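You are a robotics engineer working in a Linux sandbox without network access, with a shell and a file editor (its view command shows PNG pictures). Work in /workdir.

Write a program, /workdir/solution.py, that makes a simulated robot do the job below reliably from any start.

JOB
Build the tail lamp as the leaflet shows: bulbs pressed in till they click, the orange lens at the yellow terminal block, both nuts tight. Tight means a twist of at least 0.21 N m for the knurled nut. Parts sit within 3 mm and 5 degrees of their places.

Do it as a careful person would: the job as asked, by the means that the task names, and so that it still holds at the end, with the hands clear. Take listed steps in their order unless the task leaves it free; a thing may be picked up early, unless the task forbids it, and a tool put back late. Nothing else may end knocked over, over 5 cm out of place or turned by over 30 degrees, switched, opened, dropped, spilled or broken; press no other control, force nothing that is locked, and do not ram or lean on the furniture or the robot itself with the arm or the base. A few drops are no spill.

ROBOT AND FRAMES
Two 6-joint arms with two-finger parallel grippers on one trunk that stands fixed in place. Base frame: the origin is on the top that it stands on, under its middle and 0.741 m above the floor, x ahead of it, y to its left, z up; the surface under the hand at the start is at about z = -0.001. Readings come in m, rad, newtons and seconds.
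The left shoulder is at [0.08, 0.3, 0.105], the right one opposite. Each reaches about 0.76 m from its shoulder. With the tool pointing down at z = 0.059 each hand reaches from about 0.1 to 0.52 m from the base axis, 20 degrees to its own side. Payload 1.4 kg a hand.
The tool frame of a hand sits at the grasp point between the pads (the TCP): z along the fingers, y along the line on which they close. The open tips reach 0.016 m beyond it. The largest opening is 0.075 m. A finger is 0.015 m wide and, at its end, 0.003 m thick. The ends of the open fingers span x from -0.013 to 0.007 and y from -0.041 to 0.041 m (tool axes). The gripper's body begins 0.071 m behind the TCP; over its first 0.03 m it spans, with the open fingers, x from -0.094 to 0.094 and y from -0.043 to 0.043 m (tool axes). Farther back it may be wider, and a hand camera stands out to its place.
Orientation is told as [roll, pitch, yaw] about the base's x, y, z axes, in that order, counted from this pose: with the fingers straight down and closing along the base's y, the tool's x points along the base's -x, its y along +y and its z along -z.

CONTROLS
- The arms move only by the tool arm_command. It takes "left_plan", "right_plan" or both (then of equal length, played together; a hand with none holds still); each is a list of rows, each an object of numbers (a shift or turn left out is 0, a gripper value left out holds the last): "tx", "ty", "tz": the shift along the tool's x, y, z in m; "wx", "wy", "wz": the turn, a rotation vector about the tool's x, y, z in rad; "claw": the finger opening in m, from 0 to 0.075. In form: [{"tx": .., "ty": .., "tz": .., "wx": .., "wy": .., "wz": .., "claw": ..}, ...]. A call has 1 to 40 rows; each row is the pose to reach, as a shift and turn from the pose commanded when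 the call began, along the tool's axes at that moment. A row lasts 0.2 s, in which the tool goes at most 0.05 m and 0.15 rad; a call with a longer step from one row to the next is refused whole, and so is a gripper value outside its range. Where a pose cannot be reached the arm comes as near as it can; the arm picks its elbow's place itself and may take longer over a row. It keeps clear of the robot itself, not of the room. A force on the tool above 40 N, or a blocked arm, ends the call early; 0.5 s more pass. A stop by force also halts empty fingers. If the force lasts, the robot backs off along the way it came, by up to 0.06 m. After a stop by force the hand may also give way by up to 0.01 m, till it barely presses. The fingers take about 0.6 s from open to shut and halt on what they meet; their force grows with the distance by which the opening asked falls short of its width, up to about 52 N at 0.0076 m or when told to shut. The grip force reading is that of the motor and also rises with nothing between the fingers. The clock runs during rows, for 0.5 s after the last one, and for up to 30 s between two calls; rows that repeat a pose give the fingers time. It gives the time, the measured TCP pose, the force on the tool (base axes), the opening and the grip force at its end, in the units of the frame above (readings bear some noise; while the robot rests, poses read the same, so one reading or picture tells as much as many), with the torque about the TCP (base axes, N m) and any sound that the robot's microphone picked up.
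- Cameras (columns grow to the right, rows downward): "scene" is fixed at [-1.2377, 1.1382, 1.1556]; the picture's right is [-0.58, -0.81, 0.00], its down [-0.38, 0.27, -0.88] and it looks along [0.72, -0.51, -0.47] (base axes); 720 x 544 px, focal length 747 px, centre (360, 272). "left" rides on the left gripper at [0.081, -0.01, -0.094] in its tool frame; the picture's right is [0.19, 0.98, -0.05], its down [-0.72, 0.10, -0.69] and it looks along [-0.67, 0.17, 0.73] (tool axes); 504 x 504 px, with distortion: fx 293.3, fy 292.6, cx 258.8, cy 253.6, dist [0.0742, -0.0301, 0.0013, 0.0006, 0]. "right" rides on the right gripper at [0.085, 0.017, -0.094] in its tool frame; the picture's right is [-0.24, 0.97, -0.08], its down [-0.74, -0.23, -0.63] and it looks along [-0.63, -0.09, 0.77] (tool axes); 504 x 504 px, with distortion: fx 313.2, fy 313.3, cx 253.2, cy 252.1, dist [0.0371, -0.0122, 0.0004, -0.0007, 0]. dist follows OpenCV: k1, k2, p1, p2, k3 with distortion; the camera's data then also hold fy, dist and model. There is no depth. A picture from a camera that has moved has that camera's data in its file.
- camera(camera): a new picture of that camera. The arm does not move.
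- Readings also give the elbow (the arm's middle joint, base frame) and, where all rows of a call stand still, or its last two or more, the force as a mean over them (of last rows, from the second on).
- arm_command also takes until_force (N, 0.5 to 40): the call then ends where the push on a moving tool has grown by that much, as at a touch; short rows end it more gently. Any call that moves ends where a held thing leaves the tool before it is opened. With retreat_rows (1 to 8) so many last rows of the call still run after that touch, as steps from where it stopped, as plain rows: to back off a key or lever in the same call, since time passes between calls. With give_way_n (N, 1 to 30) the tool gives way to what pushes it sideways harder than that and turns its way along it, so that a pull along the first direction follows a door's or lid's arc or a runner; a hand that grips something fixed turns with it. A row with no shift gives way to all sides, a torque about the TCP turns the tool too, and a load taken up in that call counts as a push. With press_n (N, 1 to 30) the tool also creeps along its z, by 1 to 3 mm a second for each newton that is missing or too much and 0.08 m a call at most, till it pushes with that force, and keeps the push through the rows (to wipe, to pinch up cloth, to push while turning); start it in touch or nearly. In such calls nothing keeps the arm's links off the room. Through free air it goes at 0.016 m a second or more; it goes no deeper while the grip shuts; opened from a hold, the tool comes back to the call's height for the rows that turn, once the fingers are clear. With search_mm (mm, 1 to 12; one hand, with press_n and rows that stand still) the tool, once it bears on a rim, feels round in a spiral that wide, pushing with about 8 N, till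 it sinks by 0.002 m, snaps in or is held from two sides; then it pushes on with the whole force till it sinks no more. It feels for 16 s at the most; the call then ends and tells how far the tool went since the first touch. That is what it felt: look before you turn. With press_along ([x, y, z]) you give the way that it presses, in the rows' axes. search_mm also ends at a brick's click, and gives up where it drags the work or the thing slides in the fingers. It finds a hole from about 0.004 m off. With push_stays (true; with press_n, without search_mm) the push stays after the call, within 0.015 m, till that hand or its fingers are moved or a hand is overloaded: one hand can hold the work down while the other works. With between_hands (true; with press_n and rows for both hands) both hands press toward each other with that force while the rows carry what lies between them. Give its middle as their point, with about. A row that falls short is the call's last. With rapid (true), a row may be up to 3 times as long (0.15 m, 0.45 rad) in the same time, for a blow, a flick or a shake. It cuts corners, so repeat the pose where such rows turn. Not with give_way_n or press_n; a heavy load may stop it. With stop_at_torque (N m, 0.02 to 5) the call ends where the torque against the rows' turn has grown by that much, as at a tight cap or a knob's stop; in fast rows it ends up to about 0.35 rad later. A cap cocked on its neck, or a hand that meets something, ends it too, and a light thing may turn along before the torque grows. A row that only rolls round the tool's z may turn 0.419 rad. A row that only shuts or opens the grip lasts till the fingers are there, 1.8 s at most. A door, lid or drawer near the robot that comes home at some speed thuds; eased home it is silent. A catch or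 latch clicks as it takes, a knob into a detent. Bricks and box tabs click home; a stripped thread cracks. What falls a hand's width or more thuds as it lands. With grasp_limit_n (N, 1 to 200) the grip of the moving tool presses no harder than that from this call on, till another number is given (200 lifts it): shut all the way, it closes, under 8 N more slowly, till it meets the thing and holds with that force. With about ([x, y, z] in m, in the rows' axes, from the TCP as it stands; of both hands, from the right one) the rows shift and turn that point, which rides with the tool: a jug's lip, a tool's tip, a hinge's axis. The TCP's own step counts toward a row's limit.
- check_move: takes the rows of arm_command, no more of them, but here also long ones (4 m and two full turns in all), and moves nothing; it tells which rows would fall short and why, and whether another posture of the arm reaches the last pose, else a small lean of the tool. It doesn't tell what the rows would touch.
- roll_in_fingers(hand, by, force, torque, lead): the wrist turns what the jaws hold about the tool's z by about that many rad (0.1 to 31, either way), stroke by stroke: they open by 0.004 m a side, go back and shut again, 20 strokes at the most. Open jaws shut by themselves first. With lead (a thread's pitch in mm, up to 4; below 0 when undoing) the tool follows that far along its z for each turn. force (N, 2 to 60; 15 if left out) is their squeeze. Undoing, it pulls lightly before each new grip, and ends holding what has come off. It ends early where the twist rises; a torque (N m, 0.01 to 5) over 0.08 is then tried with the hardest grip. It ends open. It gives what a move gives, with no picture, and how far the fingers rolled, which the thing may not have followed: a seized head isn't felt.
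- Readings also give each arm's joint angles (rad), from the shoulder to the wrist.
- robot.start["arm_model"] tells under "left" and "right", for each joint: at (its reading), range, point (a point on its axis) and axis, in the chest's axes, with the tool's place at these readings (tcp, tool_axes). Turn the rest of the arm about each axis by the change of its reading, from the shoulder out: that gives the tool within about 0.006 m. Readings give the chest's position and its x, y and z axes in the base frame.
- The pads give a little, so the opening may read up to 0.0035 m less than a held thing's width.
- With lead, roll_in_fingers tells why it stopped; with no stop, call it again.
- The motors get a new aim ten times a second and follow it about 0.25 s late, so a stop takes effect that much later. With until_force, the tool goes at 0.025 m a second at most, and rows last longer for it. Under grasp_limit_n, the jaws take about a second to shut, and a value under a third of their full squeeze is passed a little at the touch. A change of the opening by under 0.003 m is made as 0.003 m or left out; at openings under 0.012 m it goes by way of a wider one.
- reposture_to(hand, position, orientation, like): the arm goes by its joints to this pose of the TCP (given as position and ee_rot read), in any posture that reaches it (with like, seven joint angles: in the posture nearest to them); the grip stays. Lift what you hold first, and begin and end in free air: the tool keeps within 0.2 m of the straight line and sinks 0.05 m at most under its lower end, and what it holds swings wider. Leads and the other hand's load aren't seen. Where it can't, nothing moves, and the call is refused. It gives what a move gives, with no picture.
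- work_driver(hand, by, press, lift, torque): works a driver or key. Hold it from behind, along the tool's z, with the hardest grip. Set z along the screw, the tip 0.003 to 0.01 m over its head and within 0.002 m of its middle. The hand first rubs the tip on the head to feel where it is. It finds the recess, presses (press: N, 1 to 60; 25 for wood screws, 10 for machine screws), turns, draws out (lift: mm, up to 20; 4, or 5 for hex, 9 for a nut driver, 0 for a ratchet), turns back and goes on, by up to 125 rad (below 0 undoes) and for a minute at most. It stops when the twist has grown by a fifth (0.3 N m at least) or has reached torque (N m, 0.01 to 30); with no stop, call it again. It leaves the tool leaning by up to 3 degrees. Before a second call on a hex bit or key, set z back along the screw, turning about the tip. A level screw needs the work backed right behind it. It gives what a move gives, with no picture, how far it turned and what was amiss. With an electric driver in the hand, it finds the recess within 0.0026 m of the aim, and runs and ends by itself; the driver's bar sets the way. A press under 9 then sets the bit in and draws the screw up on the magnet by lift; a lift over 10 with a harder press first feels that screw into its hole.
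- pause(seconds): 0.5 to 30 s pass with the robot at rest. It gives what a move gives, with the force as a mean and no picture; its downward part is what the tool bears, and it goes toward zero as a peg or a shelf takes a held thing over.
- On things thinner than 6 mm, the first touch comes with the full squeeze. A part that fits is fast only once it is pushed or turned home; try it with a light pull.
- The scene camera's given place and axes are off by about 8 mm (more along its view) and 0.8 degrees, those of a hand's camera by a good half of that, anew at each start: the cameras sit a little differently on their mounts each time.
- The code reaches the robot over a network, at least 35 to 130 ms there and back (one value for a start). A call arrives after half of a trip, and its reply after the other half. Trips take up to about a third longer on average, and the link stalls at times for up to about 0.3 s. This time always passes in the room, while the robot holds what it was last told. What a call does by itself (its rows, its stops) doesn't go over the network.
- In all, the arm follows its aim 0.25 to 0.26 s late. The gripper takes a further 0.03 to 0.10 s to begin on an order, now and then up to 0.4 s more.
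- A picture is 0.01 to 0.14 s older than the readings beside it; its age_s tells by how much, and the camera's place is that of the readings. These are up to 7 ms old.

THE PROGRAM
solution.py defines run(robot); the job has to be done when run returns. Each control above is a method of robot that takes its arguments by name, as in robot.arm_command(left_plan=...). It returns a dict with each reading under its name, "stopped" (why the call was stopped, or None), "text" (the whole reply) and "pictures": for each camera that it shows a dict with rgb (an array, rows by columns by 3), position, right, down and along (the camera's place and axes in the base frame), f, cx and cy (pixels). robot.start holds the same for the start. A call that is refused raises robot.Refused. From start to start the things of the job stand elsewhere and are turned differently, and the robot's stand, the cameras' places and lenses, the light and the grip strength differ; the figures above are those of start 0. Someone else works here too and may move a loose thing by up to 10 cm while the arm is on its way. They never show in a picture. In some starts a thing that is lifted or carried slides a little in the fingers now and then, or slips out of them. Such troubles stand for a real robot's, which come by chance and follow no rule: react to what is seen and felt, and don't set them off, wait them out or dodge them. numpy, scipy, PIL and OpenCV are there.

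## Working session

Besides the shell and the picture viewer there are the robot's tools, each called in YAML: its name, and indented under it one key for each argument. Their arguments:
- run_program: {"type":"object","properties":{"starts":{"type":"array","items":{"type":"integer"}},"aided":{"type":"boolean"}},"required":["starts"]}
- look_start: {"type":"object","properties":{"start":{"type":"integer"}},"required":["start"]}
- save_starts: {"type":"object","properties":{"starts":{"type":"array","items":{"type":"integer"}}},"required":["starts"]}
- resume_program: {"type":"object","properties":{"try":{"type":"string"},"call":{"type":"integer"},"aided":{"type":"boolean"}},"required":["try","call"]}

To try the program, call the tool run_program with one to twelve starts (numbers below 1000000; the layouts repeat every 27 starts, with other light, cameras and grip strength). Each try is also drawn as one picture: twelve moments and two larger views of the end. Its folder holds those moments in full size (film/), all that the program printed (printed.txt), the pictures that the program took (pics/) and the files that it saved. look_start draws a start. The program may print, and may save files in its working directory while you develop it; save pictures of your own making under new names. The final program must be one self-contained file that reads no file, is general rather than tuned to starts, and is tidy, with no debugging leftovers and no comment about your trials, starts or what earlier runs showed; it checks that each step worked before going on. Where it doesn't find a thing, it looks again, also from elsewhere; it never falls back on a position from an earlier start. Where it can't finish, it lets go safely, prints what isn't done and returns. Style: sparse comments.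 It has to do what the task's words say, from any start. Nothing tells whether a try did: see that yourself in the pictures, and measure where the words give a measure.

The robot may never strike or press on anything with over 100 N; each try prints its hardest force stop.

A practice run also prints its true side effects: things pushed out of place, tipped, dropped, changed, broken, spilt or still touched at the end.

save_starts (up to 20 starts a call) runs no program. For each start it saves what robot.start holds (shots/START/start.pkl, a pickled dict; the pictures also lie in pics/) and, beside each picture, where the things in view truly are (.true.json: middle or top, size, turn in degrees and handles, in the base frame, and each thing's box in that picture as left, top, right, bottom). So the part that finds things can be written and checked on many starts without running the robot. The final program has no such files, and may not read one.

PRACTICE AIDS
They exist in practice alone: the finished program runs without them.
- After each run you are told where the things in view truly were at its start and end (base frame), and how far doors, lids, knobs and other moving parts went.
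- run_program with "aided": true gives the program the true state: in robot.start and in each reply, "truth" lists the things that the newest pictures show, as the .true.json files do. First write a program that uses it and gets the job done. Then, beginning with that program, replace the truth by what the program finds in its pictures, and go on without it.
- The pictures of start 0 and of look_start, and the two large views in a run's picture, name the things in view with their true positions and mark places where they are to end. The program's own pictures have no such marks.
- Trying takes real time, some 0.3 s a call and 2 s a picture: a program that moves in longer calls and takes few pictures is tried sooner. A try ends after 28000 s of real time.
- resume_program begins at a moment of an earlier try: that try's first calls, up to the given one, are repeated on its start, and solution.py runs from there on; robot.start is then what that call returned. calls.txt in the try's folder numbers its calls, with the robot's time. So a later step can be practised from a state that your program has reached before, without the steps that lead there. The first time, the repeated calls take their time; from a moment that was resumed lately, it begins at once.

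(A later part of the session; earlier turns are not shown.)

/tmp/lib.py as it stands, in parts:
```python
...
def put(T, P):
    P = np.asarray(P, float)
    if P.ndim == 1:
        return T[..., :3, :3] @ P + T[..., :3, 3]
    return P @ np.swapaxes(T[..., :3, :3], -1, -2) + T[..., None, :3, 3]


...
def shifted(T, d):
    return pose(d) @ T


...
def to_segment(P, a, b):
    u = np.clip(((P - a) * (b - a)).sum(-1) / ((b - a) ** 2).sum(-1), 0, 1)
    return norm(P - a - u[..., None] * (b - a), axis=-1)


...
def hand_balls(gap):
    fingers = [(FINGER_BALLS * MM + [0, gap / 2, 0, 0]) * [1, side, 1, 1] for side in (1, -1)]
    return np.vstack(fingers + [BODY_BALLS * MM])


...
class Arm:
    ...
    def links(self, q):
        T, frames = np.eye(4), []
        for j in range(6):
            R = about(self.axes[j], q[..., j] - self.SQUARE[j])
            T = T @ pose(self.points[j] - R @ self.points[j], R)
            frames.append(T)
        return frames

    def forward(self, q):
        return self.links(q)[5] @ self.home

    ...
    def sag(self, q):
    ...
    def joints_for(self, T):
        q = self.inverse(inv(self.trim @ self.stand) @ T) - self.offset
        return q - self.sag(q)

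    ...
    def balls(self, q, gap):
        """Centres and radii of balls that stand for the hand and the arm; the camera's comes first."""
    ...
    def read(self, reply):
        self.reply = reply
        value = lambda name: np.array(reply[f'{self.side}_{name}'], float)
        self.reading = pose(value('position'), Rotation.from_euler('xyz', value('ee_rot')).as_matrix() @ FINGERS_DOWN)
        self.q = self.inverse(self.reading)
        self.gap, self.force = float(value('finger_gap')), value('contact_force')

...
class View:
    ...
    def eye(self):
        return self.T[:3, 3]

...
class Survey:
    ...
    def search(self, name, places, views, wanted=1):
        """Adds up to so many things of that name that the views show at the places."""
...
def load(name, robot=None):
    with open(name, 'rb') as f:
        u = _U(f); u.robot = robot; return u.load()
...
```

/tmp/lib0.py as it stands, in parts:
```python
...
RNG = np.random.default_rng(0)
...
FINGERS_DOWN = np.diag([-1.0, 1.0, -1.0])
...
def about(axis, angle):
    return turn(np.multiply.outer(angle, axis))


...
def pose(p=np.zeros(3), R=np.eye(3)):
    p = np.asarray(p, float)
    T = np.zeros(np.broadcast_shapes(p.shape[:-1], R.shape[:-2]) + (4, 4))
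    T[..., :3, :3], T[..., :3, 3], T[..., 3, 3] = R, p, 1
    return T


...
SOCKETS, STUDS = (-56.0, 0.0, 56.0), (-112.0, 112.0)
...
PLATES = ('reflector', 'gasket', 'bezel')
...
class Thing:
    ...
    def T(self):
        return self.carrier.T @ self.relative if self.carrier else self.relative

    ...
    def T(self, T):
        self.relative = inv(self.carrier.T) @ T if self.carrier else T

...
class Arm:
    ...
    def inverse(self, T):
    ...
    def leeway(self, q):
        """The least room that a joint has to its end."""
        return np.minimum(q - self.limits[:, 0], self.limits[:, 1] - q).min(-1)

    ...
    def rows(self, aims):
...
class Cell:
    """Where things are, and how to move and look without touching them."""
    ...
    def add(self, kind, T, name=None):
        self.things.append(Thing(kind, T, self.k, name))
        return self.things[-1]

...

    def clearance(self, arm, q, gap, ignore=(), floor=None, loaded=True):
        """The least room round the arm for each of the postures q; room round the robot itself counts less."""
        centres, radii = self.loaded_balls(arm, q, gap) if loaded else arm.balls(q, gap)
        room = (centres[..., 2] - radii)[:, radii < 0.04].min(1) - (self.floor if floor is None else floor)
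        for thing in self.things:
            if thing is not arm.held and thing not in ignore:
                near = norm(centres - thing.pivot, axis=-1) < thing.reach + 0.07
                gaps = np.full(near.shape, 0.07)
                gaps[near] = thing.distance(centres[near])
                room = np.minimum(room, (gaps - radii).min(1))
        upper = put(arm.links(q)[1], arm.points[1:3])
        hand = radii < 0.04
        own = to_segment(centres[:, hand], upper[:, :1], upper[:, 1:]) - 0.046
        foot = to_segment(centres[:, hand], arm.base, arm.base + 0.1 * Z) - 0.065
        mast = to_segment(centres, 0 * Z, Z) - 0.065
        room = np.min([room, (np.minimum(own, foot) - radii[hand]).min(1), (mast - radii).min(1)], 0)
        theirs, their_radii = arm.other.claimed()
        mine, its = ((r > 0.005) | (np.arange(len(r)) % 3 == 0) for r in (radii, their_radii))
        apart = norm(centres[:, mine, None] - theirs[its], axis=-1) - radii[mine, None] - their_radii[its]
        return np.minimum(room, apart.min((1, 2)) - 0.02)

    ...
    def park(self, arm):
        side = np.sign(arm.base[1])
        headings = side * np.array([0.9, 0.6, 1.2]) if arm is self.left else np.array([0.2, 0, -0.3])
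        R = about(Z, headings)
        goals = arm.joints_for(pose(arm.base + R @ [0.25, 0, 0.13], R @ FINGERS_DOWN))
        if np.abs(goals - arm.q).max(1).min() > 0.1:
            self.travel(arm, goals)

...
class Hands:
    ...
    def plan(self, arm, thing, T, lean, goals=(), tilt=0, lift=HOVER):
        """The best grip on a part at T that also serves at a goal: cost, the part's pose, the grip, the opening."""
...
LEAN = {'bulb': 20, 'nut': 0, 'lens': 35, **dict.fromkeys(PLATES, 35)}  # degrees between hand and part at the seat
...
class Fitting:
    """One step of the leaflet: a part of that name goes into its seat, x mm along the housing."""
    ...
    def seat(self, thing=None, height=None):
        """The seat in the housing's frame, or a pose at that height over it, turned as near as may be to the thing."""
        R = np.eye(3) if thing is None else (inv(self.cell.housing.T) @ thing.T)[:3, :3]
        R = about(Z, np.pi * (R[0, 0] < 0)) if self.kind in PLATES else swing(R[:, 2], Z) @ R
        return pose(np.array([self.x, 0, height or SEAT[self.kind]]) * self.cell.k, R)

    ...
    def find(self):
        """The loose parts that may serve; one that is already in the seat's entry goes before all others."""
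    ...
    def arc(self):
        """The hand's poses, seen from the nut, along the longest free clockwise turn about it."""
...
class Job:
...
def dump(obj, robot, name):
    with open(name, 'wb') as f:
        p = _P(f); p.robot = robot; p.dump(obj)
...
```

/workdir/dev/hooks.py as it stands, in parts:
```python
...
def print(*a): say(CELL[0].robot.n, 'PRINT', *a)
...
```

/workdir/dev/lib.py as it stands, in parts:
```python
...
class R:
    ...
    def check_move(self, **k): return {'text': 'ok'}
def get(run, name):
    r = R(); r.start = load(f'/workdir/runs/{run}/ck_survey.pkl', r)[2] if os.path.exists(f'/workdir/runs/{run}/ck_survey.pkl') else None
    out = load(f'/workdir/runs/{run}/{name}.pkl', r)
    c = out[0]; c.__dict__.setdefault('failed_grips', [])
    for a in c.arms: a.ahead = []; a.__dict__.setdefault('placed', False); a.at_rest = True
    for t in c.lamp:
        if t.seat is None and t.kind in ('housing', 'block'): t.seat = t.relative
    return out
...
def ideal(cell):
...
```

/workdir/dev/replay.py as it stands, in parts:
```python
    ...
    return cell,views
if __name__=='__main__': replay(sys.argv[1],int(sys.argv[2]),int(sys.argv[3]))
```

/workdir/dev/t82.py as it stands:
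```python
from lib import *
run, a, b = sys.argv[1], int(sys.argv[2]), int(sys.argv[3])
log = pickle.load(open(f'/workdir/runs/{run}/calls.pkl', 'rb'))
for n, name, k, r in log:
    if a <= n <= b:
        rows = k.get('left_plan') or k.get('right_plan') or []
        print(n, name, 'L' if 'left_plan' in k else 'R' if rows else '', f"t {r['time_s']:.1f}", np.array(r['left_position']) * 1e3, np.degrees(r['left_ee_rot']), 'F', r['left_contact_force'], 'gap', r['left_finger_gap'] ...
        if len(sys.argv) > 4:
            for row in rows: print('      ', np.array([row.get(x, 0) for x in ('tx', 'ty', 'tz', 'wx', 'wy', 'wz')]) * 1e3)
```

```bash
cd /workdir; awk '/^823 GRASP/,/^865 STEP/' runs/062_start246/log.txt | cut -c1-330; awk '/^125 GRASP/,/^148 STEP/' runs/062_start246/log.txt | cut -c1-330; cd dev; python3 t82.py 062_start246 826 848; cd ..; ls runs/062_start246/o08[2-6]*
```

```text
823 GRASP left orange lens [ 80.03 417.94  14.88] [ 0.52 -0.82 -0.24] cost 8.6 tilt 56.0 gap 61
827 arm_command {'left hand out of reach, approached as far as the arm can': "row 15 (row 15: the arm would meet the robot's body; short by 0.004 m and 0.017 rad)"}
827 PRINT Setback: the left arm was stopped on its way.
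830 STEP orange lens -56.0 cpu 131
CHECKPOINT 830 830
830 GRASP left orange lens [ 80.03 417.94  14.88] [ 0.52 -0.82 -0.24] cost 8.6 tilt 56.0 gap 61
  track grasp orange lens 0.75 credit 0.75 [ -0.97   2.38  -0.41 -25.04  28.4   10.16]
835 arm_command {'left hand out of reach, approached as far as the arm can': "row 2 (row 2: the arm would meet the robot's body; short by 0.009 m and 0.017 rad)"}
836 arm_command {'left hand out of reach, approached as far as the arm can': "row 1 (row 1: the arm would meet the robot's body; short by 0.021 m and 0.035 rad)"}
837 arm_command {'left hand out of reach, approached as far as the arm can': "row 1 (row 1: the arm would meet the robot's body; short by 0.02 m and 0.035 rad)"}
838 arm_command {'left hand out of reach, approached as far as the arm can': "row 1 (row 1: the arm would meet the robot's body; short by 0.022 m and 0.035 rad)"}
839 arm_command {'left hand out of reach, approached as far as the arm can': "row 1 (row 1: the arm would meet the robot's body; short by 0.021 m and 0.035 rad)"}
839   settle left 5.1 -> 5.1 in 4 [  1.61   1.2  -19.82]
840 arm_command {'left hand out of reach, approached as far as the arm can': "row 1 (row 1: the arm would meet the robot's body; short by 0.005 m and 0.017 rad)"}
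841 arm_command {'left hand out of reach, approached as far as the arm can': "row 1 (row 1: the arm would meet the robot's body; short by 0.041 m and 0.052 rad)"}
842 arm_command {'left hand out of reach, approached as far as the arm can': "row 1 (row 1: the arm would meet the robot's body; short by 0.042 m and 0.052 rad)"}
843 arm_command {'left hand out of reach, approached as far as the arm can': "row 1 (row 1: the arm would meet the robot's body; short by 0.041 m and 0.052 rad)"}
844 arm_command {'left hand out of reach, approached as far as the arm can': "row 1 (row 1: the arm would meet the robot's body; short by 0.045 m and 0.052 rad)"}
845 arm_command {'left hand out of reach, approached as far as the arm can': "row 1 (row 1: the arm would meet the robot's body; short by 0.04 m and 0.052 rad)"}
845   settle left 33.2 -> 33.2 in 5 [  1.61   1.2  -39.82]
845 PRINT Setback: the orange lens could not be reached as it lies.
848 STEP orange lens -56.0 cpu 132
CHECKPOINT 848 848
857 SEARCH orange lens [array([ 79.99, 418.12,  14.94])] [0.65 0.65 0.08] cpu 134
857 GRASP left orange lens [ 79.99 418.12  14.94] [ 0.51 -0.83 -0.24] cost 3.6 tilt 54.0 gap 64
858 CHECK left hand would fall short: row 9 (row 9: the arm would meet the robot's body; short by 0.008 m and 0.035 rad; no clear posture reaches the last pose from here; it does with the tool turned by [-0.122, 0.227, -0.035] rad about the base axes)
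859 CHECK left hand would fall short: row 14, 15, 16 (row 14: the arm would meet the robot's body; short by 0.007 m and 0.035 rad; no clear posture reaches the last pose from here; it does with the tool turned by [-0.122, 0.227, -0.035] rad about the base axes)
860 CHECK left hand would fall short: row 14 (row 14: the arm would meet the robot's body; short by 0.005 m and 0.0 rad; no clear posture reaches the last pose from here; it does with the tool turned by [-0.122, 0.227, -0.035] rad about the base axes)
861 CHECK left hand would fall short: row 15, 16 (row 15: the arm would meet the robot's body; short by 0.006 m and 0.017 rad; no clear posture reaches the last pose from here; it does with the tool turned by [-0.122, 0.227, -0.035] rad about the base axes)
861 PRINT Setback: the left arm has no clear way.
861 STEP orange lens -56.0 cpu 134
CHECKPOINT 861 861
861 GRASP left orange lens [ 79.99 418.12  14.94] [ 0.51 -0.83 -0.24] cost 3.6 tilt 54.0 gap 64
862 CHECK left hand would fall short: row 9 (row 9: the arm would meet the robot's body; short by 0.008 m and 0.035 rad; no clear posture reaches the last pose from here; it does with the tool turned by [-0.122, 0.227, -0.035] rad about the base axes)
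863 CHECK left hand would fall short: row 14, 15, 16 (row 14: the arm would meet the robot's body; short by 0.007 m and 0.035 rad; no clear posture reaches the last pose from here; it does with the tool turned by [-0.122, 0.227, -0.035] rad about the base axes)
864 CHECK left hand would fall short: row 14 (row 14: the arm would meet the robot's body; short by 0.005 m and 0.0 rad; no clear posture reaches the last pose from here; it does with the tool turned by [-0.122, 0.227, -0.035] rad about the base axes)
865 CHECK left hand would fall short: row 15, 16 (row 15: the arm would meet the robot's body; short by 0.007 m and 0.017 rad; no clear posture reaches the last pose from here; it does with the tool turned by [-0.122, 0.227, -0.035] rad about the base axes)
865 PRINT Setback: the left arm has no clear way.
865 STEP orange lens -56.0 cpu 134
125 GRASP right reflector [ 194.86 -257.87   15.93] [0.01 0.   1.  ] cost 4.4 tilt -20.0 gap 68
  track grasp reflector 0.96 credit 0.99 [ -0.33  -0.25   0.1   -9.33 -13.98  -1.1 ]
131   settle right 0.7 -> 0.7 in 0 [-1.04 -0.28  0.13]
133   settle right 1.5 -> 0.8 in 1 [ 0.94 -0.17  0.15]
136 LIFT reflector 20.6 [0.2, 1.1, -2.7] [-0.02, -0.09, -0.04]
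140 PRINT Setback: the left arm has no clear way.
148 STEP reflector 0 cpu 34
827 arm_command L t 1108.2 [ 83.9 415.   69.1] [ 19.14 -22.   114.59] F [1.0, 1.3, 1.1] gap 0.0612 None
828 arm_command L t 1109.1 [ 83.5 414.9  69. ] [ 19.08 -22.   114.82] F [0.9, 0.0, 1.4] gap 0.0612 None
829 arm_command L t 1110.3 [ 83.4 415.   69. ] [ 19.08 -22.   114.88] F [0.0, -0.3, 0.7] gap 0.0692 None
830 arm_command L t 1112.1 [ 82.6 413.   98.2] [ 19.31 -22.   115.62] F [0.0, 0.8, -1.6] gap 0.0692 None
832 arm_command L t 1113.9 [ 78.3 415.9  69.1] [ 20.   -23.61 114.48] F [-1.0, 0.9, 1.6] gap 0.0612 None
833 pause  t 1115.0 [ 78.3 415.9  69.1] [ 20.   -23.61 114.59] F [0.7, 1.2, 1.7] gap 0.0612 None
835 arm_command L t 1116.2 [ 77.8 415.8  68. ] [ 20.   -23.61 114.71] F [0.5, 0.9, 2.4] gap 0.0612 None
836 arm_command L t 1117.0 [ 77.8 415.8  68. ] [ 20.   -23.61 114.71] F [0.4, 0.7, 1.4] gap 0.0612 None
837 arm_command L t 1117.8 [ 77.8 415.8  68. ] [ 20.   -23.61 114.71] F [-0.5, 1.2, 1.5] gap 0.0612 None
838 arm_command L t 1118.7 [ 77.8 415.7  68. ] [ 20.   -23.61 114.71] F [0.4, 0.0, 1.5] gap 0.0612 None
839 arm_command L t 1119.5 [ 77.8 415.7  68. ] [ 20.   -23.61 114.71] F [0.3, -0.2, 1.7] gap 0.0612 None
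840 arm_command L t 1120.3 [ 77.8 415.7  68. ] [ 20.   -23.61 114.71] F [0.3, 0.1, 1.6] gap 0.0612 None
841 arm_command L t 1121.1 [ 77.8 415.7  68. ] [ 20.   -23.61 114.71] F [0.5, -0.2, 1.4] gap 0.0612 None
842 arm_command L t 1121.9 [ 77.8 415.7  68. ] [ 20.   -23.61 114.71] F [0.6, 0.5, 2.5] gap 0.0612 None
843 arm_command L t 1122.7 [ 77.8 415.7  68. ] [ 20.   -23.61 114.71] F [0.2, 0.2, 2.0] gap 0.0612 None
844 arm_command L t 1123.5 [ 77.8 415.7  68. ] [ 20.   -23.61 114.71] F [0.6, -0.1, 2.0] gap 0.0612 None
845 arm_command L t 1124.3 [ 77.8 415.7  68. ] [ 20.   -23.61 114.71] F [-0.2, -0.5, 0.5] gap 0.0612 None
846 arm_command L t 1125.2 [ 77.9 415.9  67.7] [ 20.11 -23.49 114.71] F [-0.1, 0.2, 1.8] gap 0.0612 None
847 arm_command L t 1126.4 [ 78.8 416.3  67.8] [ 19.88 -23.61 114.71] F [-0.1, 0.7, 1.5] gap 0.0692 None
848 arm_command L t 1128.2 [ 79.8 417.7  95.5] [ 20.51 -23.26 114.48] F [-0.9, -0.3, -1.8] gap 0.0692 None
runs/062_start246/o0823_hunt_orange_lens.jpg
runs/062_start246/o0834_grasp_orange_lens.jpg
runs/062_start246/o0857_hunt_orange_lens.jpg
```

```bash
cd /workdir/dev; cat > t83.py <<'EOF'
from lib import *
import glob, re
cell = get('062_start246', 'ck_830')[0]
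def terms(arm, q):
    centres, radii = arm.balls(q[None], 0.06); hand = radii < 0.04
    upper = put(arm.links(q[None])[1], arm.points[1:3])
    own = (to_segment(centres[:, hand], upper[:, :1], upper[:, 1:]) - 0.046 - radii[hand])[0]
    foot = (to_segment(centres[:, hand], arm.base, arm.base + 0.1 * Z) - 0.065 - radii[hand])[0]
    mast = (to_segment(centres, 0 * Z, Z) - 0.065 - radii)[0]
    return f'own {own.min()*1e3:.0f}@{own.argmin()} foot {foot.min()*1e3:.0f}@{foot.argmin()} mast {mast.min()*1e3:.0f}@{mast.argmin()} cam', (centres[0, 0] - arm.base) * 1e3
for f in sorted(glob.glob('/workdir/runs/0[4-6]*/calls.pkl')):
    log = pickle.load(open(f, 'rb')); last = None
    for n, name, k, r in log:
        for side in ('left', 'right'):
            t = r.get(side + ' hand out of reach, approached as far as the arm can')
            if t and (last is None or n > last + 3):
                run = f.split('/')[-2]
                try: c = get(run, 'ck_survey')[0]
                except Exception as e: print(run, n, 'no ck'); continue
                arm = getattr(c, side); arm.read(r)
                print(run, n, side, t[t.find(':'):][:60], arm.q, *terms(arm, arm.q))
                arm.stand, arm.offset, arm.trim = np.eye(4), -arm.sag(arm.q), np.eye(4)
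                print('      nominal', *terms(arm, arm.q))
            if t: last = n
EOF
python3 t83.py; grep -l "no clear way" ../runs/0[456]*/log.txt | xargs grep -c "no clear way"
```

```text
041_start185 233 left : the arm would meet the other arm; short by 0.001 m and 0.0 [0.77 0.15 1.84 1.21 1.84 0.69] own 130@0 foot 149@0 mast 90@0 cam [  86.46 -206.33  165.46]
      nominal own 131@0 foot 151@0 mast 98@0 cam [  95.45 -204.29  167.63]
041_start186 200 left : the arm would meet the robot's body; short by 0.007 m and  [ 0.74 -0.58  2.58  0.71  2.01  0.55] own 22@0 foot 19@0 mast 148@0 cam [ 44.13 -92.58  84.33]
      nominal own 25@0 foot 22@0 mast 142@0 cam [ 41.05 -97.88  86.91]
062_start246 827 left : the arm would meet the robot's body; short by 0.004 m and  [-0.98 -0.45  2.41  1.29  2.06  1.11] own 16@20 foot 14@20 mast 116@72 cam [121.26  37.94 116.59]
      nominal own 15@20 foot 13@20 mast 113@72 cam [117.52  29.19 116.58]
062_start246 835 left : the arm would meet the robot's body; short by 0.009 m and  [-0.99 -0.47  2.43  1.28  2.09  1.11] own 15@20 foot 13@20 mast 114@72 cam [116.99  38.71 111.36]
      nominal own 14@20 foot 12@20 mast 111@72 cam [113.19  29.83 111.49]
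../runs/057_start244/log.txt:2
../runs/062_start246/log.txt:8
```

```bash
cd /workdir/dev; cat > t84.py <<'EOF'
from lib import *
import lib0, glob, inspect, textwrap
src = textwrap.dedent(inspect.getsource(Cell.clearance))
def variant(r):
    d = {}; exec(src.replace("arm.base + 0.1 * Z) - 0.065", f"arm.base + 0.1 * Z) - {r}"), lib0.__dict__, d); return d['clearance']
seen = set()
for f in sorted(glob.glob('/workdir/runs/0[456]*/ck_survey.pkl'))[::-1]:
    run = f.split('/')[-2]; lay = int(run.split('start')[1]) % 27
    if lay in seen: continue
    try: cell = get(run, 'ck_survey')[0]
    except Exception: continue
    seen.add(lay); ideal(cell); line = f'{lay:2d} {cell.housing.T[:2,3]}'
    for r in (0.065, 0.08):
        Cell.clearance = variant(r); cell.park(cell.right); out = []
        for x in STUDS:
            f = Fitting(cell, 'nut', x); f.arm = cell.left; f.thing = Thing('nut', cell.housing.T @ f.seat(height=48), cell.k); cell.left.gap = 0.036
            out.append(len(f.arc()))
        for name, x in Job.STEPS:
            f = Fitting(cell, name, x); arm = cell.right if name in PLATES else cell.left; cell.park(arm.other)
            ts = [t for t in cell.things if t.name == name]
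            if ts: out.append(round(float(min(f.hands.plan(arm, t, t.T, LEAN[f.kind], [f.goal], 0, f.lift)[0] for t in ts)), 1))
        line += '\n     ' + str(out) if r > 0.07 and out != first else '' if r > 0.07 else ' ' + str(out); first = out
    print(line, flush=True)
EOF
OMP_NUM_THREADS=1 timeout 560 python3 t84.py
```

```text
26 [0.28 0.15] [33, 32, 4.1, 0.8, 0.8, 0.8, 3.1, 0.6, 0.8, 0.7, 2.8, 1.2, 1.5]
 9 [0.26 0.13] [33, 32, 3.6, 1.1, 1.1, 1.1, 2.7, 1.0, 1.0, 0.9, 2.4, 1.5, 1.8]
 8 [0.22 0.12] [34, 33, 4.1, 0.8, 0.7, 0.8, 2.8, 0.5, 1.2, 0.5, 2.5, 1.1, 1.2]
     [34, 33, 4.7, 0.8, 0.7, 0.8, 2.8, 0.5, 1.2, 0.5, 2.5, 1.1, 1.2]
 7 [0.24 0.17] [33, 33, 3.7, 0.8, 0.8, 0.8, 2.8, 0.6, 1.4, 0.5, 2.4, 1.1, 1.1]
     [33, 33, 3.7, 0.8, 0.8, 0.8, 2.8, 0.6, 1.4, 0.5, 2.4, 1.1, 1.2]
 6 [0.25 0.18] [34, 33, 4.5, 0.8, 0.7, 0.7, 3.3, 0.6, 0.6, 0.7, 3.0, 1.2, 1.3]
     [34, 33, 4.5, 0.8, 0.8, 0.8, 3.3, 0.6, 0.6, 0.7, 3.0, 1.2, 1.3]
 5 [0.29 0.14] [33, 32, 4.4, 0.9, 0.9, 0.9, 3.5, 0.9, 0.9, 0.8, 3.2, 1.9, 2.2]
 4 [0.28 0.21] [33, 33, 5.9, 0.8, 0.8, 0.8, 5.1, 0.6, 0.6, 0.5, 5.0, 1.1, 1.2]
 3 [0.21 0.18] [16, 33, 4.4, 1.1, 1.1, 1.0, 2.8, 0.8, 0.7, 0.6, 2.4, 1.4, 1.3]
     [15, 33, inf, 1.1, 1.1, 1.0, 2.8, 0.8, 0.7, 0.6, 2.4, 1.4, 1.3]
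24 [0.26 0.17] [34, 32, 5.8, inf, inf, inf, 4.9, 0.6, 0.6, 0.6, 5.5, 1.0, 1.1]
22 [0.24 0.13] [33, 32, 3.9, 0.8, 0.8, 0.8, 2.7, 0.7, 0.9, 0.7, 2.4, 1.4, 1.6]
20 [0.25 0.13] [33, 32, 4.6, 0.8, 0.8, 0.8, 2.9, 0.9, 0.8, 0.7, 2.6, 1.4, 1.7]
     [33, 32, 14.1, 0.8, 0.8, 0.8, 2.9, 0.9, 0.8, 0.7, 2.6, 1.4, 1.7]
 2 [0.25 0.16] [34, 33, 4.8, 1.2, 1.2, 1.2, 3.8, 0.9, 0.9, 0.9, 3.8, 1.7, 2.0]
     [34, 33, 4.8, 1.2, 1.2, 1.2, 3.8, 1.0, 0.9, 0.9, 3.8, 1.7, 2.0]
 1 [0.24 0.14] [34, 32, 5.1, 0.8, 0.8, 0.8, 4.0, 0.8, 0.6, 0.6, 3.2, 1.4, 1.6]
 0 [0.23 0.13] [33, 32, 5.0, 0.8, 0.8, 0.8, 2.6, 0.7, 0.6, 0.8, 2.5, 1.3, 1.5]
     [33, 32, inf, 0.9, 0.8, 0.9, 2.6, 0.7, 0.6, 0.8, 2.5, 1.3, 1.5]
25 [0.25 0.17] [33, 32, 4.6, 0.8, 0.8, 0.7, 3.6, 0.6, 0.7, 0.6, 3.3, 1.1, 1.2]
23 [0.26 0.13] [33, 32, 4.0, 0.8, 0.8, 0.8, 2.7, 0.8, 0.6, 0.8, 2.2, 1.2, 1.5]
     [33, 32, 4.6, 0.8, 0.8, 0.8, 2.7, 0.8, 0.6, 0.8, 2.2, 1.2, 1.5]
21 [0.28 0.11] [33, 32, 3.5, 0.7, 0.8, 0.8, 2.5, 0.6, 0.7, 0.9, 2.2, 1.1, 1.5]
19 [0.26 0.12] [33, 32, 4.1, 0.9, 0.9, 0.9, 2.6, 0.9, 0.8, 0.8, 2.3, 1.3, 1.7]
     [33, 32, 4.7, 0.9, 0.9, 0.9, 2.6, 0.9, 0.8, 0.8, 2.3, 1.3, 1.7]
18 [0.22 0.16] [18, 33, 4.5, 0.9, 0.8, 0.8, 3.5, 0.7, 0.6, 0.5, 3.2, 1.3, 1.3]
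17 [0.23 0.23] [33, 33, 5.8, 0.9, 0.8, 0.8, 4.9, 0.8, 0.7, 0.6, 4.8, 1.2, 1.2]
     [33, 33, 5.8, 0.9, 0.9, 0.8, 4.9, 0.8, 0.7, 0.6, 4.8, 1.2, 1.2]
16 [0.21 0.2 ] [15, 32, 4.2, 1.0, 0.9, 0.9, 3.2, 0.6, 0.5, 0.4, 2.8, 1.3, 1.1]
     [13, 32, 4.2, 1.0, 1.0, 0.9, 3.2, 0.6, 0.5, 0.4, 2.8, 1.3, 1.1]
14 [0.22 0.19] [16, 33, 4.6, 1.4, 1.2, 1.2, 3.6, 1.0, 0.9, 0.9, 3.4, 1.7, 1.6]
     [15, 33, 4.6, 1.4, 1.2, 1.2, 3.6, 1.0, 0.9, 0.9, 3.4, 1.7, 1.6]
13 [0.26 0.15] [34, 32, 4.2, inf, inf, inf, 3.3, 0.6, 0.8, 0.8, 3.2, 1.2, 1.5]
11 [0.25 0.15] [33, 32, 4.6, 15.2, 15.1, 15.1, 3.3, 0.9, 1.0, 0.9, 2.9, 1.4, 1.7]
15 [0.27 0.12] [33, 32, 3.9, 0.8, 0.9, 0.9, 2.8, 0.8, 1.0, 0.8, 2.3, 1.2, 1.6]
10 [0.24 0.15] [33, 32, 4.0, 0.9, 0.9, 0.9, 2.9, 0.7, 1.4, 0.5, 2.5, 1.1, 1.2]
     [33, 32, 5.1, 0.9, 0.9, 0.9, 2.9, 0.7, 1.4, 0.5, 2.5, 1.1, 1.2]
12 [0.25 0.25] [34, 32, 6.4, 0.7, 0.7, 0.7, 5.4, 0.6, 0.6, 0.6, 5.3, 1.1, 1.1]
     [34, 32, 6.4, 0.8, 0.7, 0.7, 5.4, 0.6, 0.6, 0.6, 5.3, 1.1, 1.1]
```

```bash
cd /workdir/dev; cat > t85.py <<'EOF'
from lib import *
for run in ('062_start246', '055_start243', '055_start263'):
    cell = get(run, 'ck_survey')[0]; ideal(cell); cell.park(cell.left)
    t = [t for t in cell.things if t.name == 'reflector'][0]; f = Fitting(cell, 'reflector', 0); T0 = t.T
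    print(run, T0[:3, 3] * 1e3)
    for dy in (-0.04, 0, 0.04):
        line = ''
        for dx in (0, -0.01, -0.02, -0.03, -0.04):
            t.T = shifted(T0, [dx, dy, 0]); p = f.hands.plan(cell.right, t, t.T, 35, [f.goal], 0, f.lift)
            line += f' | {p[0]:5.1f} off {p[2][0, 3] * 1e3:4.0f} tilt {np.degrees(p[2][0, 2]):3.0f} q5 {cell.right.joints_for(p[1] @ inv(p[2]))[5]:.1f}'
        print(dy, line)
EOF
OMP_NUM_THREADS=1 python3 t85.py; cd ..; python3 - <<'EOF'
import json,glob
r=[]
for d in sorted(glob.glob('shots/*')):
    for f in glob.glob(d+'/pics/*.true.json')+glob.glob(d+'/*.true.json'):
        j=json.load(open(f)); j=j if isinstance(j,list) else j.get('things',j)
        for t in j:
            if isinstance(t,dict) and 'reflector' in t.get('name',''):
                m=t.get('middle') or t.get('centre'); r.append((round(m[0],3),round(m[1],3),int(d.split('/')[1])%27))
print(sorted(set(r))[:12])
EOF
grep -h "no longer where" runs/0[3-6]*/log.txt | sed 's/.*the //' | sort | uniq -c
```

```text
062_start246 [ 194.85 -257.87   13.96]
-0.04  |   4.8 off  -17 tilt -20 q5 -1.8 |  10.5 off  -17 tilt -20 q5 2.0 |   inf off   -1 tilt  33 q5 -0.6 |   inf off   -1 tilt  33 q5 0.6 |   inf off   -1 tilt  33 q5 0.5
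0  |   4.4 off  -17 tilt -20 q5 -1.5 |   8.0 off    1 tilt -20 q5 -1.3 |   inf off   -1 tilt  33 q5 -0.5 |   inf off   -1 tilt  33 q5 -0.4 |   inf off   -1 tilt  33 q5 -0.4
0.04  |   3.6 off  -17 tilt -20 q5 -1.2 |   4.1 off  -17 tilt -20 q5 -1.2 |   4.3 off    1 tilt -20 q5 -1.0 |   5.3 off    1 tilt -20 q5 -1.0 |  10.7 off    1 tilt -20 q5 -0.9
055_start243 [ 189.44 -306.14   20.43]
-0.04  |   3.9 off    1 tilt -15 q5 1.3 |   9.0 off    0 tilt -10 q5 1.2 |   inf off   -1 tilt  33 q5 0.5 |   inf off   -1 tilt  33 q5 0.5 |   inf off   -1 tilt  33 q5 0.4
0  |   5.0 off    1 tilt -15 q5 -1.6 |   inf off   -1 tilt  33 q5 0.7 |   inf off   -1 tilt  33 q5 0.6 |   inf off   -1 tilt  33 q5 0.6 |   inf off   -1 tilt  33 q5 0.5
0.04  |   4.6 off    1 tilt -15 q5 -1.3 |   inf off   -1 tilt  33 q5 -0.5 |   inf off   -1 tilt  33 q5 -0.5 |   inf off   -1 tilt  33 q5 -0.4 |   inf off   -1 tilt  33 q5 0.7
055_start263 [ 198.37 -298.75   17.74]
-0.04  |   4.6 off    1 tilt -20 q5 1.6 |   5.3 off  -20 tilt -15 q5 1.6 |   inf off   -1 tilt  33 q5 0.6 |   inf off   -1 tilt  33 q5 0.6 |   inf off   -1 tilt  33 q5 0.5
0  |   4.6 off    1 tilt -20 q5 -1.6 |   7.6 off  -39 tilt -20 q5 -1.9 |   inf off   -1 tilt  33 q5 -0.6 |   inf off   -1 tilt  33 q5 -0.5 |   inf off   -1 tilt  33 q5 0.6
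0.04  |   4.1 off    1 tilt -20 q5 -1.3 |   5.5 off    1 tilt -15 q5 -1.2 |   inf off   -1 tilt  33 q5 -0.5 |   inf off   -1 tilt  33 q5 -0.4 |   inf off   -1 tilt  33 q5 -0.4
[(0.199, -0.296, 20), (0.201, -0.305, 0), (0.201, -0.254, 3), (0.206, -0.32, 19), (0.207, -0.318, 8), (0.209, -0.296, 10), (0.217, -0.298, 23), (0.226, -0.333, 21), (0.226, -0.198, 17), (0.227, -0.259, 6), (0.23, -0.296, 22), (0.234, -0.27, 7)]
     23 bulb is no longer where it was seen.
      2 nut is no longer where it was seen
      2 nut is no longer where it was seen.
      4 orange lens is no longer where it was seen.
      1 red lens is no longer where it was seen
      3 red lens is no longer where it was seen.
      1 white lens is no longer where it was seen.
```

```bash
cd /workdir; sed -n '/^def hand_hulls/,/^LOAD/p' src/b_shapes.py; cat > dev/r_c.py <<'EOF'


def run(robot):
    import re
    cell = Cell(robot); out = []
    for arm in cell.arms:
        done = 0
        while done < 330:
            heading = RNG.uniform(-1.3, 1.3) if done % 3 else RNG.uniform(-0.4, 0.4)
            if heading * arm.base[1] < -0.25: continue
            z = RNG.uniform(0.015, 0.07) if done % 4 else RNG.uniform(0.07, 0.2)
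            R = about(Z, heading + (RNG.uniform(-2.2, 2.2) if done % 3 else RNG.choice([-1.57, 1.57]) + RNG.normal() * 0.2)) @ about(Y, RNG.uniform(-0.6, 0.6)) @ about(X, RNG.normal() * 0.2 * (done % 3 > 1)) @ FINGERS_DOWN
            radial = about(Z, heading) @ X
            T = pose(arm.base + np.outer(np.arange(0.26, 0.049, -0.01), radial) + z * Z, np.tile(R, (22, 1, 1)))
            q = arm.inverse(T); ok = np.cumprod(arm.leeway(q) > 0.03) > 0
            if ok.sum() < 12: continue
            aims = np.vstack([np.linspace(arm.q, q[0], 8)[1:-1], q[ok]])
            try: text = robot.check_move(**{arm.side + '_plan': arm.rows(aims)})['text']
            except robot.Refused as e: text = 'REFUSED ' + str(e)
            out.append((arm.side, aims, text)); done += 1
    dump((cell, out), robot, 'self.pkl')
EOF
./build.sh dbg r_c
```

```text
def hand_hulls(gap):
    rings = [grid((7.3, x), (0, y), (z,)) * MM + gap / 2 * Y for z, x, y in FINGER_SECTIONS]
    hulls = [np.vstack(pair) * [1, side, 1] for pair in zip(rings, rings[1:]) for side in (1, -1)]
    return hulls + [grid((11, -90), (-48, 48), (-60, -87)) * MM]


ATTR? self pkl
```

resume_program:
  try: "062_start246"
  call: 0

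```text
refused: call: 1 to 887 in that try
```

```bash
cd /workdir; sed -i "s/cell = Cell(robot); out = \[\]/cell = restore(robot, '062', 'survey')[0]; out = []/; s/dump((cell, out), robot, /dump((cell, out), cell.robot, /" dev/r_c.py; ./build.sh dbg hooks r_c; grep -n "FINGER_SECTIONS =" -A32 src/b_shapes.py
```

```text
247:FINGER_SECTIONS = [(16.5, -5, 3), (-6, -23, 6.5), (-30, -50, 17), (-44, -76, 24), (-51, -93, 29), (-63, -93, 29)]
248-FINGER_BALLS = np.array(
249-    [(x, 1.5, 14.5, 1.6) for x in (5.5, 1.5, -3)] + [(x, 2, 9, 2.2) for x in (5, -1, -7)]
250-    + [(x, 2.5, 2, 2.7) for x in (4.5, -4, -12.5)] + [(x, 3, -7, 3.5) for x in (4, -8, -20)]
251-    + [(x, 5.5, -19, 6) for x in (2, -13, -28)] + [(x, 9, -35, 10) for x in (-2, -23, -44)]
252-    + [(x, y, -56, 8) for x in (0, -30, -60, -86) for y in (6, 21)])
253-BODY_BALLS = np.array([(x, y, -75, 13) for x in (-4, -40, -76) for y in (-31, 0, 31)]
254-                      + [(-44, 0, z, 33) for z in (-105, -135, -170)] + [(10, 0, -121, 12), (45, 0, -116, 14)])
255-
256-
257-def hand_balls(gap):
258-    fingers = [(FINGER_BALLS * MM + [0, gap / 2, 0, 0]) * [1, side, 1, 1] for side in (1, -1)]
259-    return np.vstack(fingers + [BODY_BALLS * MM])
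260-
261-
262-def hand_hulls(gap):
263-    rings = [grid((7.3, x), (0, y), (z,)) * MM + gap / 2 * Y for z, x, y in FINGER_SECTIONS]
264-    hulls = [np.vstack(pair) * [1, side, 1] for pair in zip(rings, rings[1:]) for side in (1, -1)]
265-    return hulls + [grid((11, -90), (-48, 48), (-60, -87)) * MM]
266-
267-
```

resume_program:
  try: "062_start246"
  call: 123

```text
start 246: the program ran to its end; ended at 230 s after 660 calls; force stops 0; side effects: none; picture: runs/063_start246/film.png
truly, at the start (base frame, m): lamp housing middle [0.206, 0.182, 0.028], turned -90.0 degrees; reflector plate middle [0.201, -0.254, 0.014], turned -90.0 degrees; cork gasket middle [0.285, -0.254, 0.015], turned 90.0 degrees; lamp bezel middle [0.365, -0.254, 0.013], turned 90.0 degrees; orange lens middle [0.323, 0.121, 0.015], turned 26.0 degrees; red lens middle [0.402, 0.272, 0.015], turned -96.0 degrees; white lens middle [0.33, 0.197, 0.015], turned -55.0 degrees; push-in bulb middle [0.309, 0.36, 0.011], turned 83.0 degrees; push-in bulb middle [0.393, 0.322, 0.011], turned 6.0 degrees; knurled nut middle [0.401, 0.381, 0.009], turned -54.0 degrees; lamp board middle [0.278, 0.251, 0.002], turned -90.0 degrees; plate board middle [0.278, -0.254, 0.003], turned -90.0 degrees; tail lamp leaflet middle [0.567, 0.04, 0.126], turned -88.0 degrees
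truly, at the end (base frame, m): lamp housing middle [0.206, 0.182, 0.028], turned -90.0 degrees; reflector plate middle [0.201, -0.254, 0.014], turned -90.0 degrees; cork gasket middle [0.285, -0.254, 0.015], turned 90.0 degrees; lamp bezel middle [0.365, -0.254, 0.013], turned 90.0 degrees; orange lens middle [0.323, 0.121, 0.015], turned 26.0 degrees; red lens middle [0.402, 0.272, 0.015], turned -96.0 degrees; white lens middle [0.33, 0.197, 0.015], turned -55.0 degrees; push-in bulb middle [0.225, 0.338, 0.019], turned -41.0 degrees; push-in bulb middle [0.309, 0.36, 0.011], turned 83.0 degrees; push-in bulb middle [0.393, 0.322, 0.011], turned 6.0 degrees; knurled nut middle [0.25, 0.416, 0.009], turned -108.0 degrees; plate board middle [0.278, -0.254, 0.003], turned -90.0 degrees; lamp board middle [0.278, 0.251, 0.002], turned -90.0 degrees; tail lamp leaflet middle [0.567, 0.04, 0.126], turned -88.0 degrees
```

```bash
cd /workdir/dev; cat > t86.py <<'EOF'
from lib import *
import re, collections
cell, out = load('/workdir/runs/063_start246/self.pkl', R())
kinds = collections.Counter(); rows = []
for side, aims, text in out:
    arm = getattr(cell, side); arm.stand, arm.offset, arm.trim = np.eye(4), np.zeros(6), np.eye(4); arm.sag = lambda q: 0 * q
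    m = re.search(r'\(row (\d+): ([^;]*); short by ([\d.]+) m', text)
    kinds[m.group(2) if m else text[:40]] += 1
    if m and 'body' in m.group(2) and int(m.group(1)) > 7:
        i = int(m.group(1)) - 1; f = min(1, float(m.group(3)) / 0.01); rows.append((arm, aims[i] * (1 - f) + aims[i - 1] * f, 1))
    elif not m: rows.append((arm, aims[-1], 0))
def terms(arm, q):
    centres, radii = arm.balls(q[None], arm.gap); hand = radii < 0.04
    upper = put(arm.links(q[None])[1], arm.points[1:3])
    own = (to_segment(centres[:, hand], upper[:, :1], upper[:, 1:]) - 0.046 - radii[hand])[0]
    foot = (to_segment(centres[:, hand], arm.base, arm.base + 0.1 * Z) - 0.065 - radii[hand])[0]
    mast = (to_segment(centres, 0 * Z, Z) - 0.065 - radii)[0]
    return [(round(float(x.min() * 1e3)), int(x.argmin())) for x in (own, foot, mast)]
if __name__ == '__main__':
    print(kinds, cell.left.gap, cell.right.gap)
    hits = [(terms(a, q), a.side, q, a.forward(q)[:3, 3] - a.base) for a, q, h in rows if h]; free = [terms(a, q) for a, q, h in rows if not h]
    print(len(hits), 'hit: min term', np.percentile([min(t[0] for t in h[0]) for h in hits], [0, 5, 25, 50, 75, 95, 100]))
    print(len(free), 'free: min term', np.percentile([min(t[0] for t in h) for h in free], [0, 5, 25, 50, 75, 95, 100]))
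    by = collections.defaultdict(list)
    for h in hits:
        i = int(np.argmin([t[0] for t in h[0]])); by[(i, h[0][i][1])].append(h[0][i][0])
    hb = np.vstack([[0, 0, 0, 0], hand_balls(0.075)]) * 1e3
    for k in sorted(by): print(k, hb[k[1]] if k[1] < len(hb) else '', len(by[k]), np.percentile(by[k], [0, 25, 50, 75, 100]))
EOF
OMP_NUM_THREADS=1 python3 t86.py
```

```text
Counter({"the arm would meet the robot's body": 576, 'every row is in reach': 84}) 0.075 0.075
576 hit: min term [-33.   -22.    -5.    -2.     1.    15.25  43.  ]
84 free: min term [-28.   -19.     1.    13.    26.    45.25  63.  ]
(0, 0) [0. 0. 0. 0.] 95 [-33. -21. -15.  -7.  35.]
(0, 4) [ 5.  39.5  9.   2.2] 1 [2. 2. 2. 2. 2.]
(0, 7) [ 4.5 40.   2.   2.7] 1 [3. 3. 3. 3. 3.]
(0, 13) [  2.  43. -19.   6.] 4 [-1.   -0.25  0.5   1.5   3.  ]
(0, 15) [-28.  43. -19.   6.] 1 [-1. -1. -1. -1. -1.]
(0, 16) [ -2.   46.5 -35.   10. ] 6 [0.   0.25 1.   1.75 4.  ]
(0, 17) [-23.   46.5 -35.   10. ] 1 [-1. -1. -1. -1. -1.]
(0, 18) [-44.   46.5 -35.   10. ] 1 [0. 0. 0. 0. 0.]
(0, 20) [  0.   58.5 -56.    8. ] 50 [-5. -2.  0.  1. 36.]
(0, 22) [-30.   58.5 -56.    8. ] 20 [-6. -4. -2. -1. 16.]
(0, 24) [-60.   58.5 -56.    8. ] 5 [-4. -2. -1.  0.  1.]
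(0, 30) [  5.  -39.5   9.    2.2] 1 [2. 2. 2. 2. 2.]
(0, 33) [  4.5 -40.    2.    2.7] 1 [1. 1. 1. 1. 1.]
(0, 39) [  2. -43. -19.   6.] 2 [2. 2. 2. 2. 2.]
(0, 40) [-13. -43. -19.   6.] 1 [-1. -1. -1. -1. -1.]
(0, 41) [-28. -43. -19.   6.] 1 [1. 1. 1. 1. 1.]
(0, 42) [ -2.  -46.5 -35.   10. ] 5 [0. 1. 1. 2. 3.]
(0, 43) [-23.  -46.5 -35.   10. ] 2 [-2.  -1.5 -1.  -0.5  0. ]
(0, 44) [-44.  -46.5 -35.   10. ] 3 [-2.  -1.5 -1.  -1.  -1. ]
(0, 46) [  0.  -58.5 -56.    8. ] 58 [-4. -2. -1.  1. 30.]
(0, 48) [-30.  -58.5 -56.    8. ] 25 [-5. -3. -2.  0. 17.]
(0, 50) [-60.  -58.5 -56.    8. ] 3 [-1. -1. -1.  0.  1.]
(1, 0) [0. 0. 0. 0.] 44 [-27. -17. -10.  -4.  29.]
(1, 1) [ 5.5 39.  14.5  1.6] 16 [-18.   -10.25  -7.5   -0.25  32.  ]
(1, 4) [ 5.  39.5  9.   2.2] 2 [ 2.  4.  6.  8. 10.]
(1, 16) [ -2.   46.5 -35.   10. ] 1 [-3. -3. -3. -3. -3.]
(1, 20) [  0.   58.5 -56.    8. ] 78 [-16.  -3.  -1.   1.  33.]
(1, 22) [-30.   58.5 -56.    8. ] 16 [-4.  -2.   0.5  3.  35. ]
(1, 24) [-60.   58.5 -56.    8. ] 13 [-3. -2. -1.  2. 35.]
(1, 27) [  5.5 -39.   14.5   1.6] 14 [-20.   -8.   -5.5  -2.5  43. ]
(1, 29) [ -3.  -39.   14.5   1.6] 2 [-3.    5.75 14.5  23.25 32.  ]
(1, 30) [  5.  -39.5   9.    2.2] 2 [-4.  -2.5 -1.   0.5  2. ]
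(1, 39) [  2. -43. -19.   6.] 2 [-4.   -3.25 -2.5  -1.75 -1.  ]
(1, 42) [ -2.  -46.5 -35.   10. ] 3 [-4.  -2.5 -1.  -0.5  0. ]
(1, 46) [  0.  -58.5 -56.    8. ] 72 [-13.  -4.  -2.   0.  29.]
(1, 48) [-30.  -58.5 -56.    8. ] 13 [-13.  -3.   0.   2.  25.]
(1, 50) [-60.  -58.5 -56.    8. ] 3 [-2.  -1.5 -1.  -0.5  0. ]
(1, 52) [-86.  -58.5 -56.    8. ] 4 [ 0.    0.75  8.   16.75 22.  ]
(1, 66) [  45.    0. -116.   14.] 4 [-7.  -5.5 -2.   7.  25. ]
```

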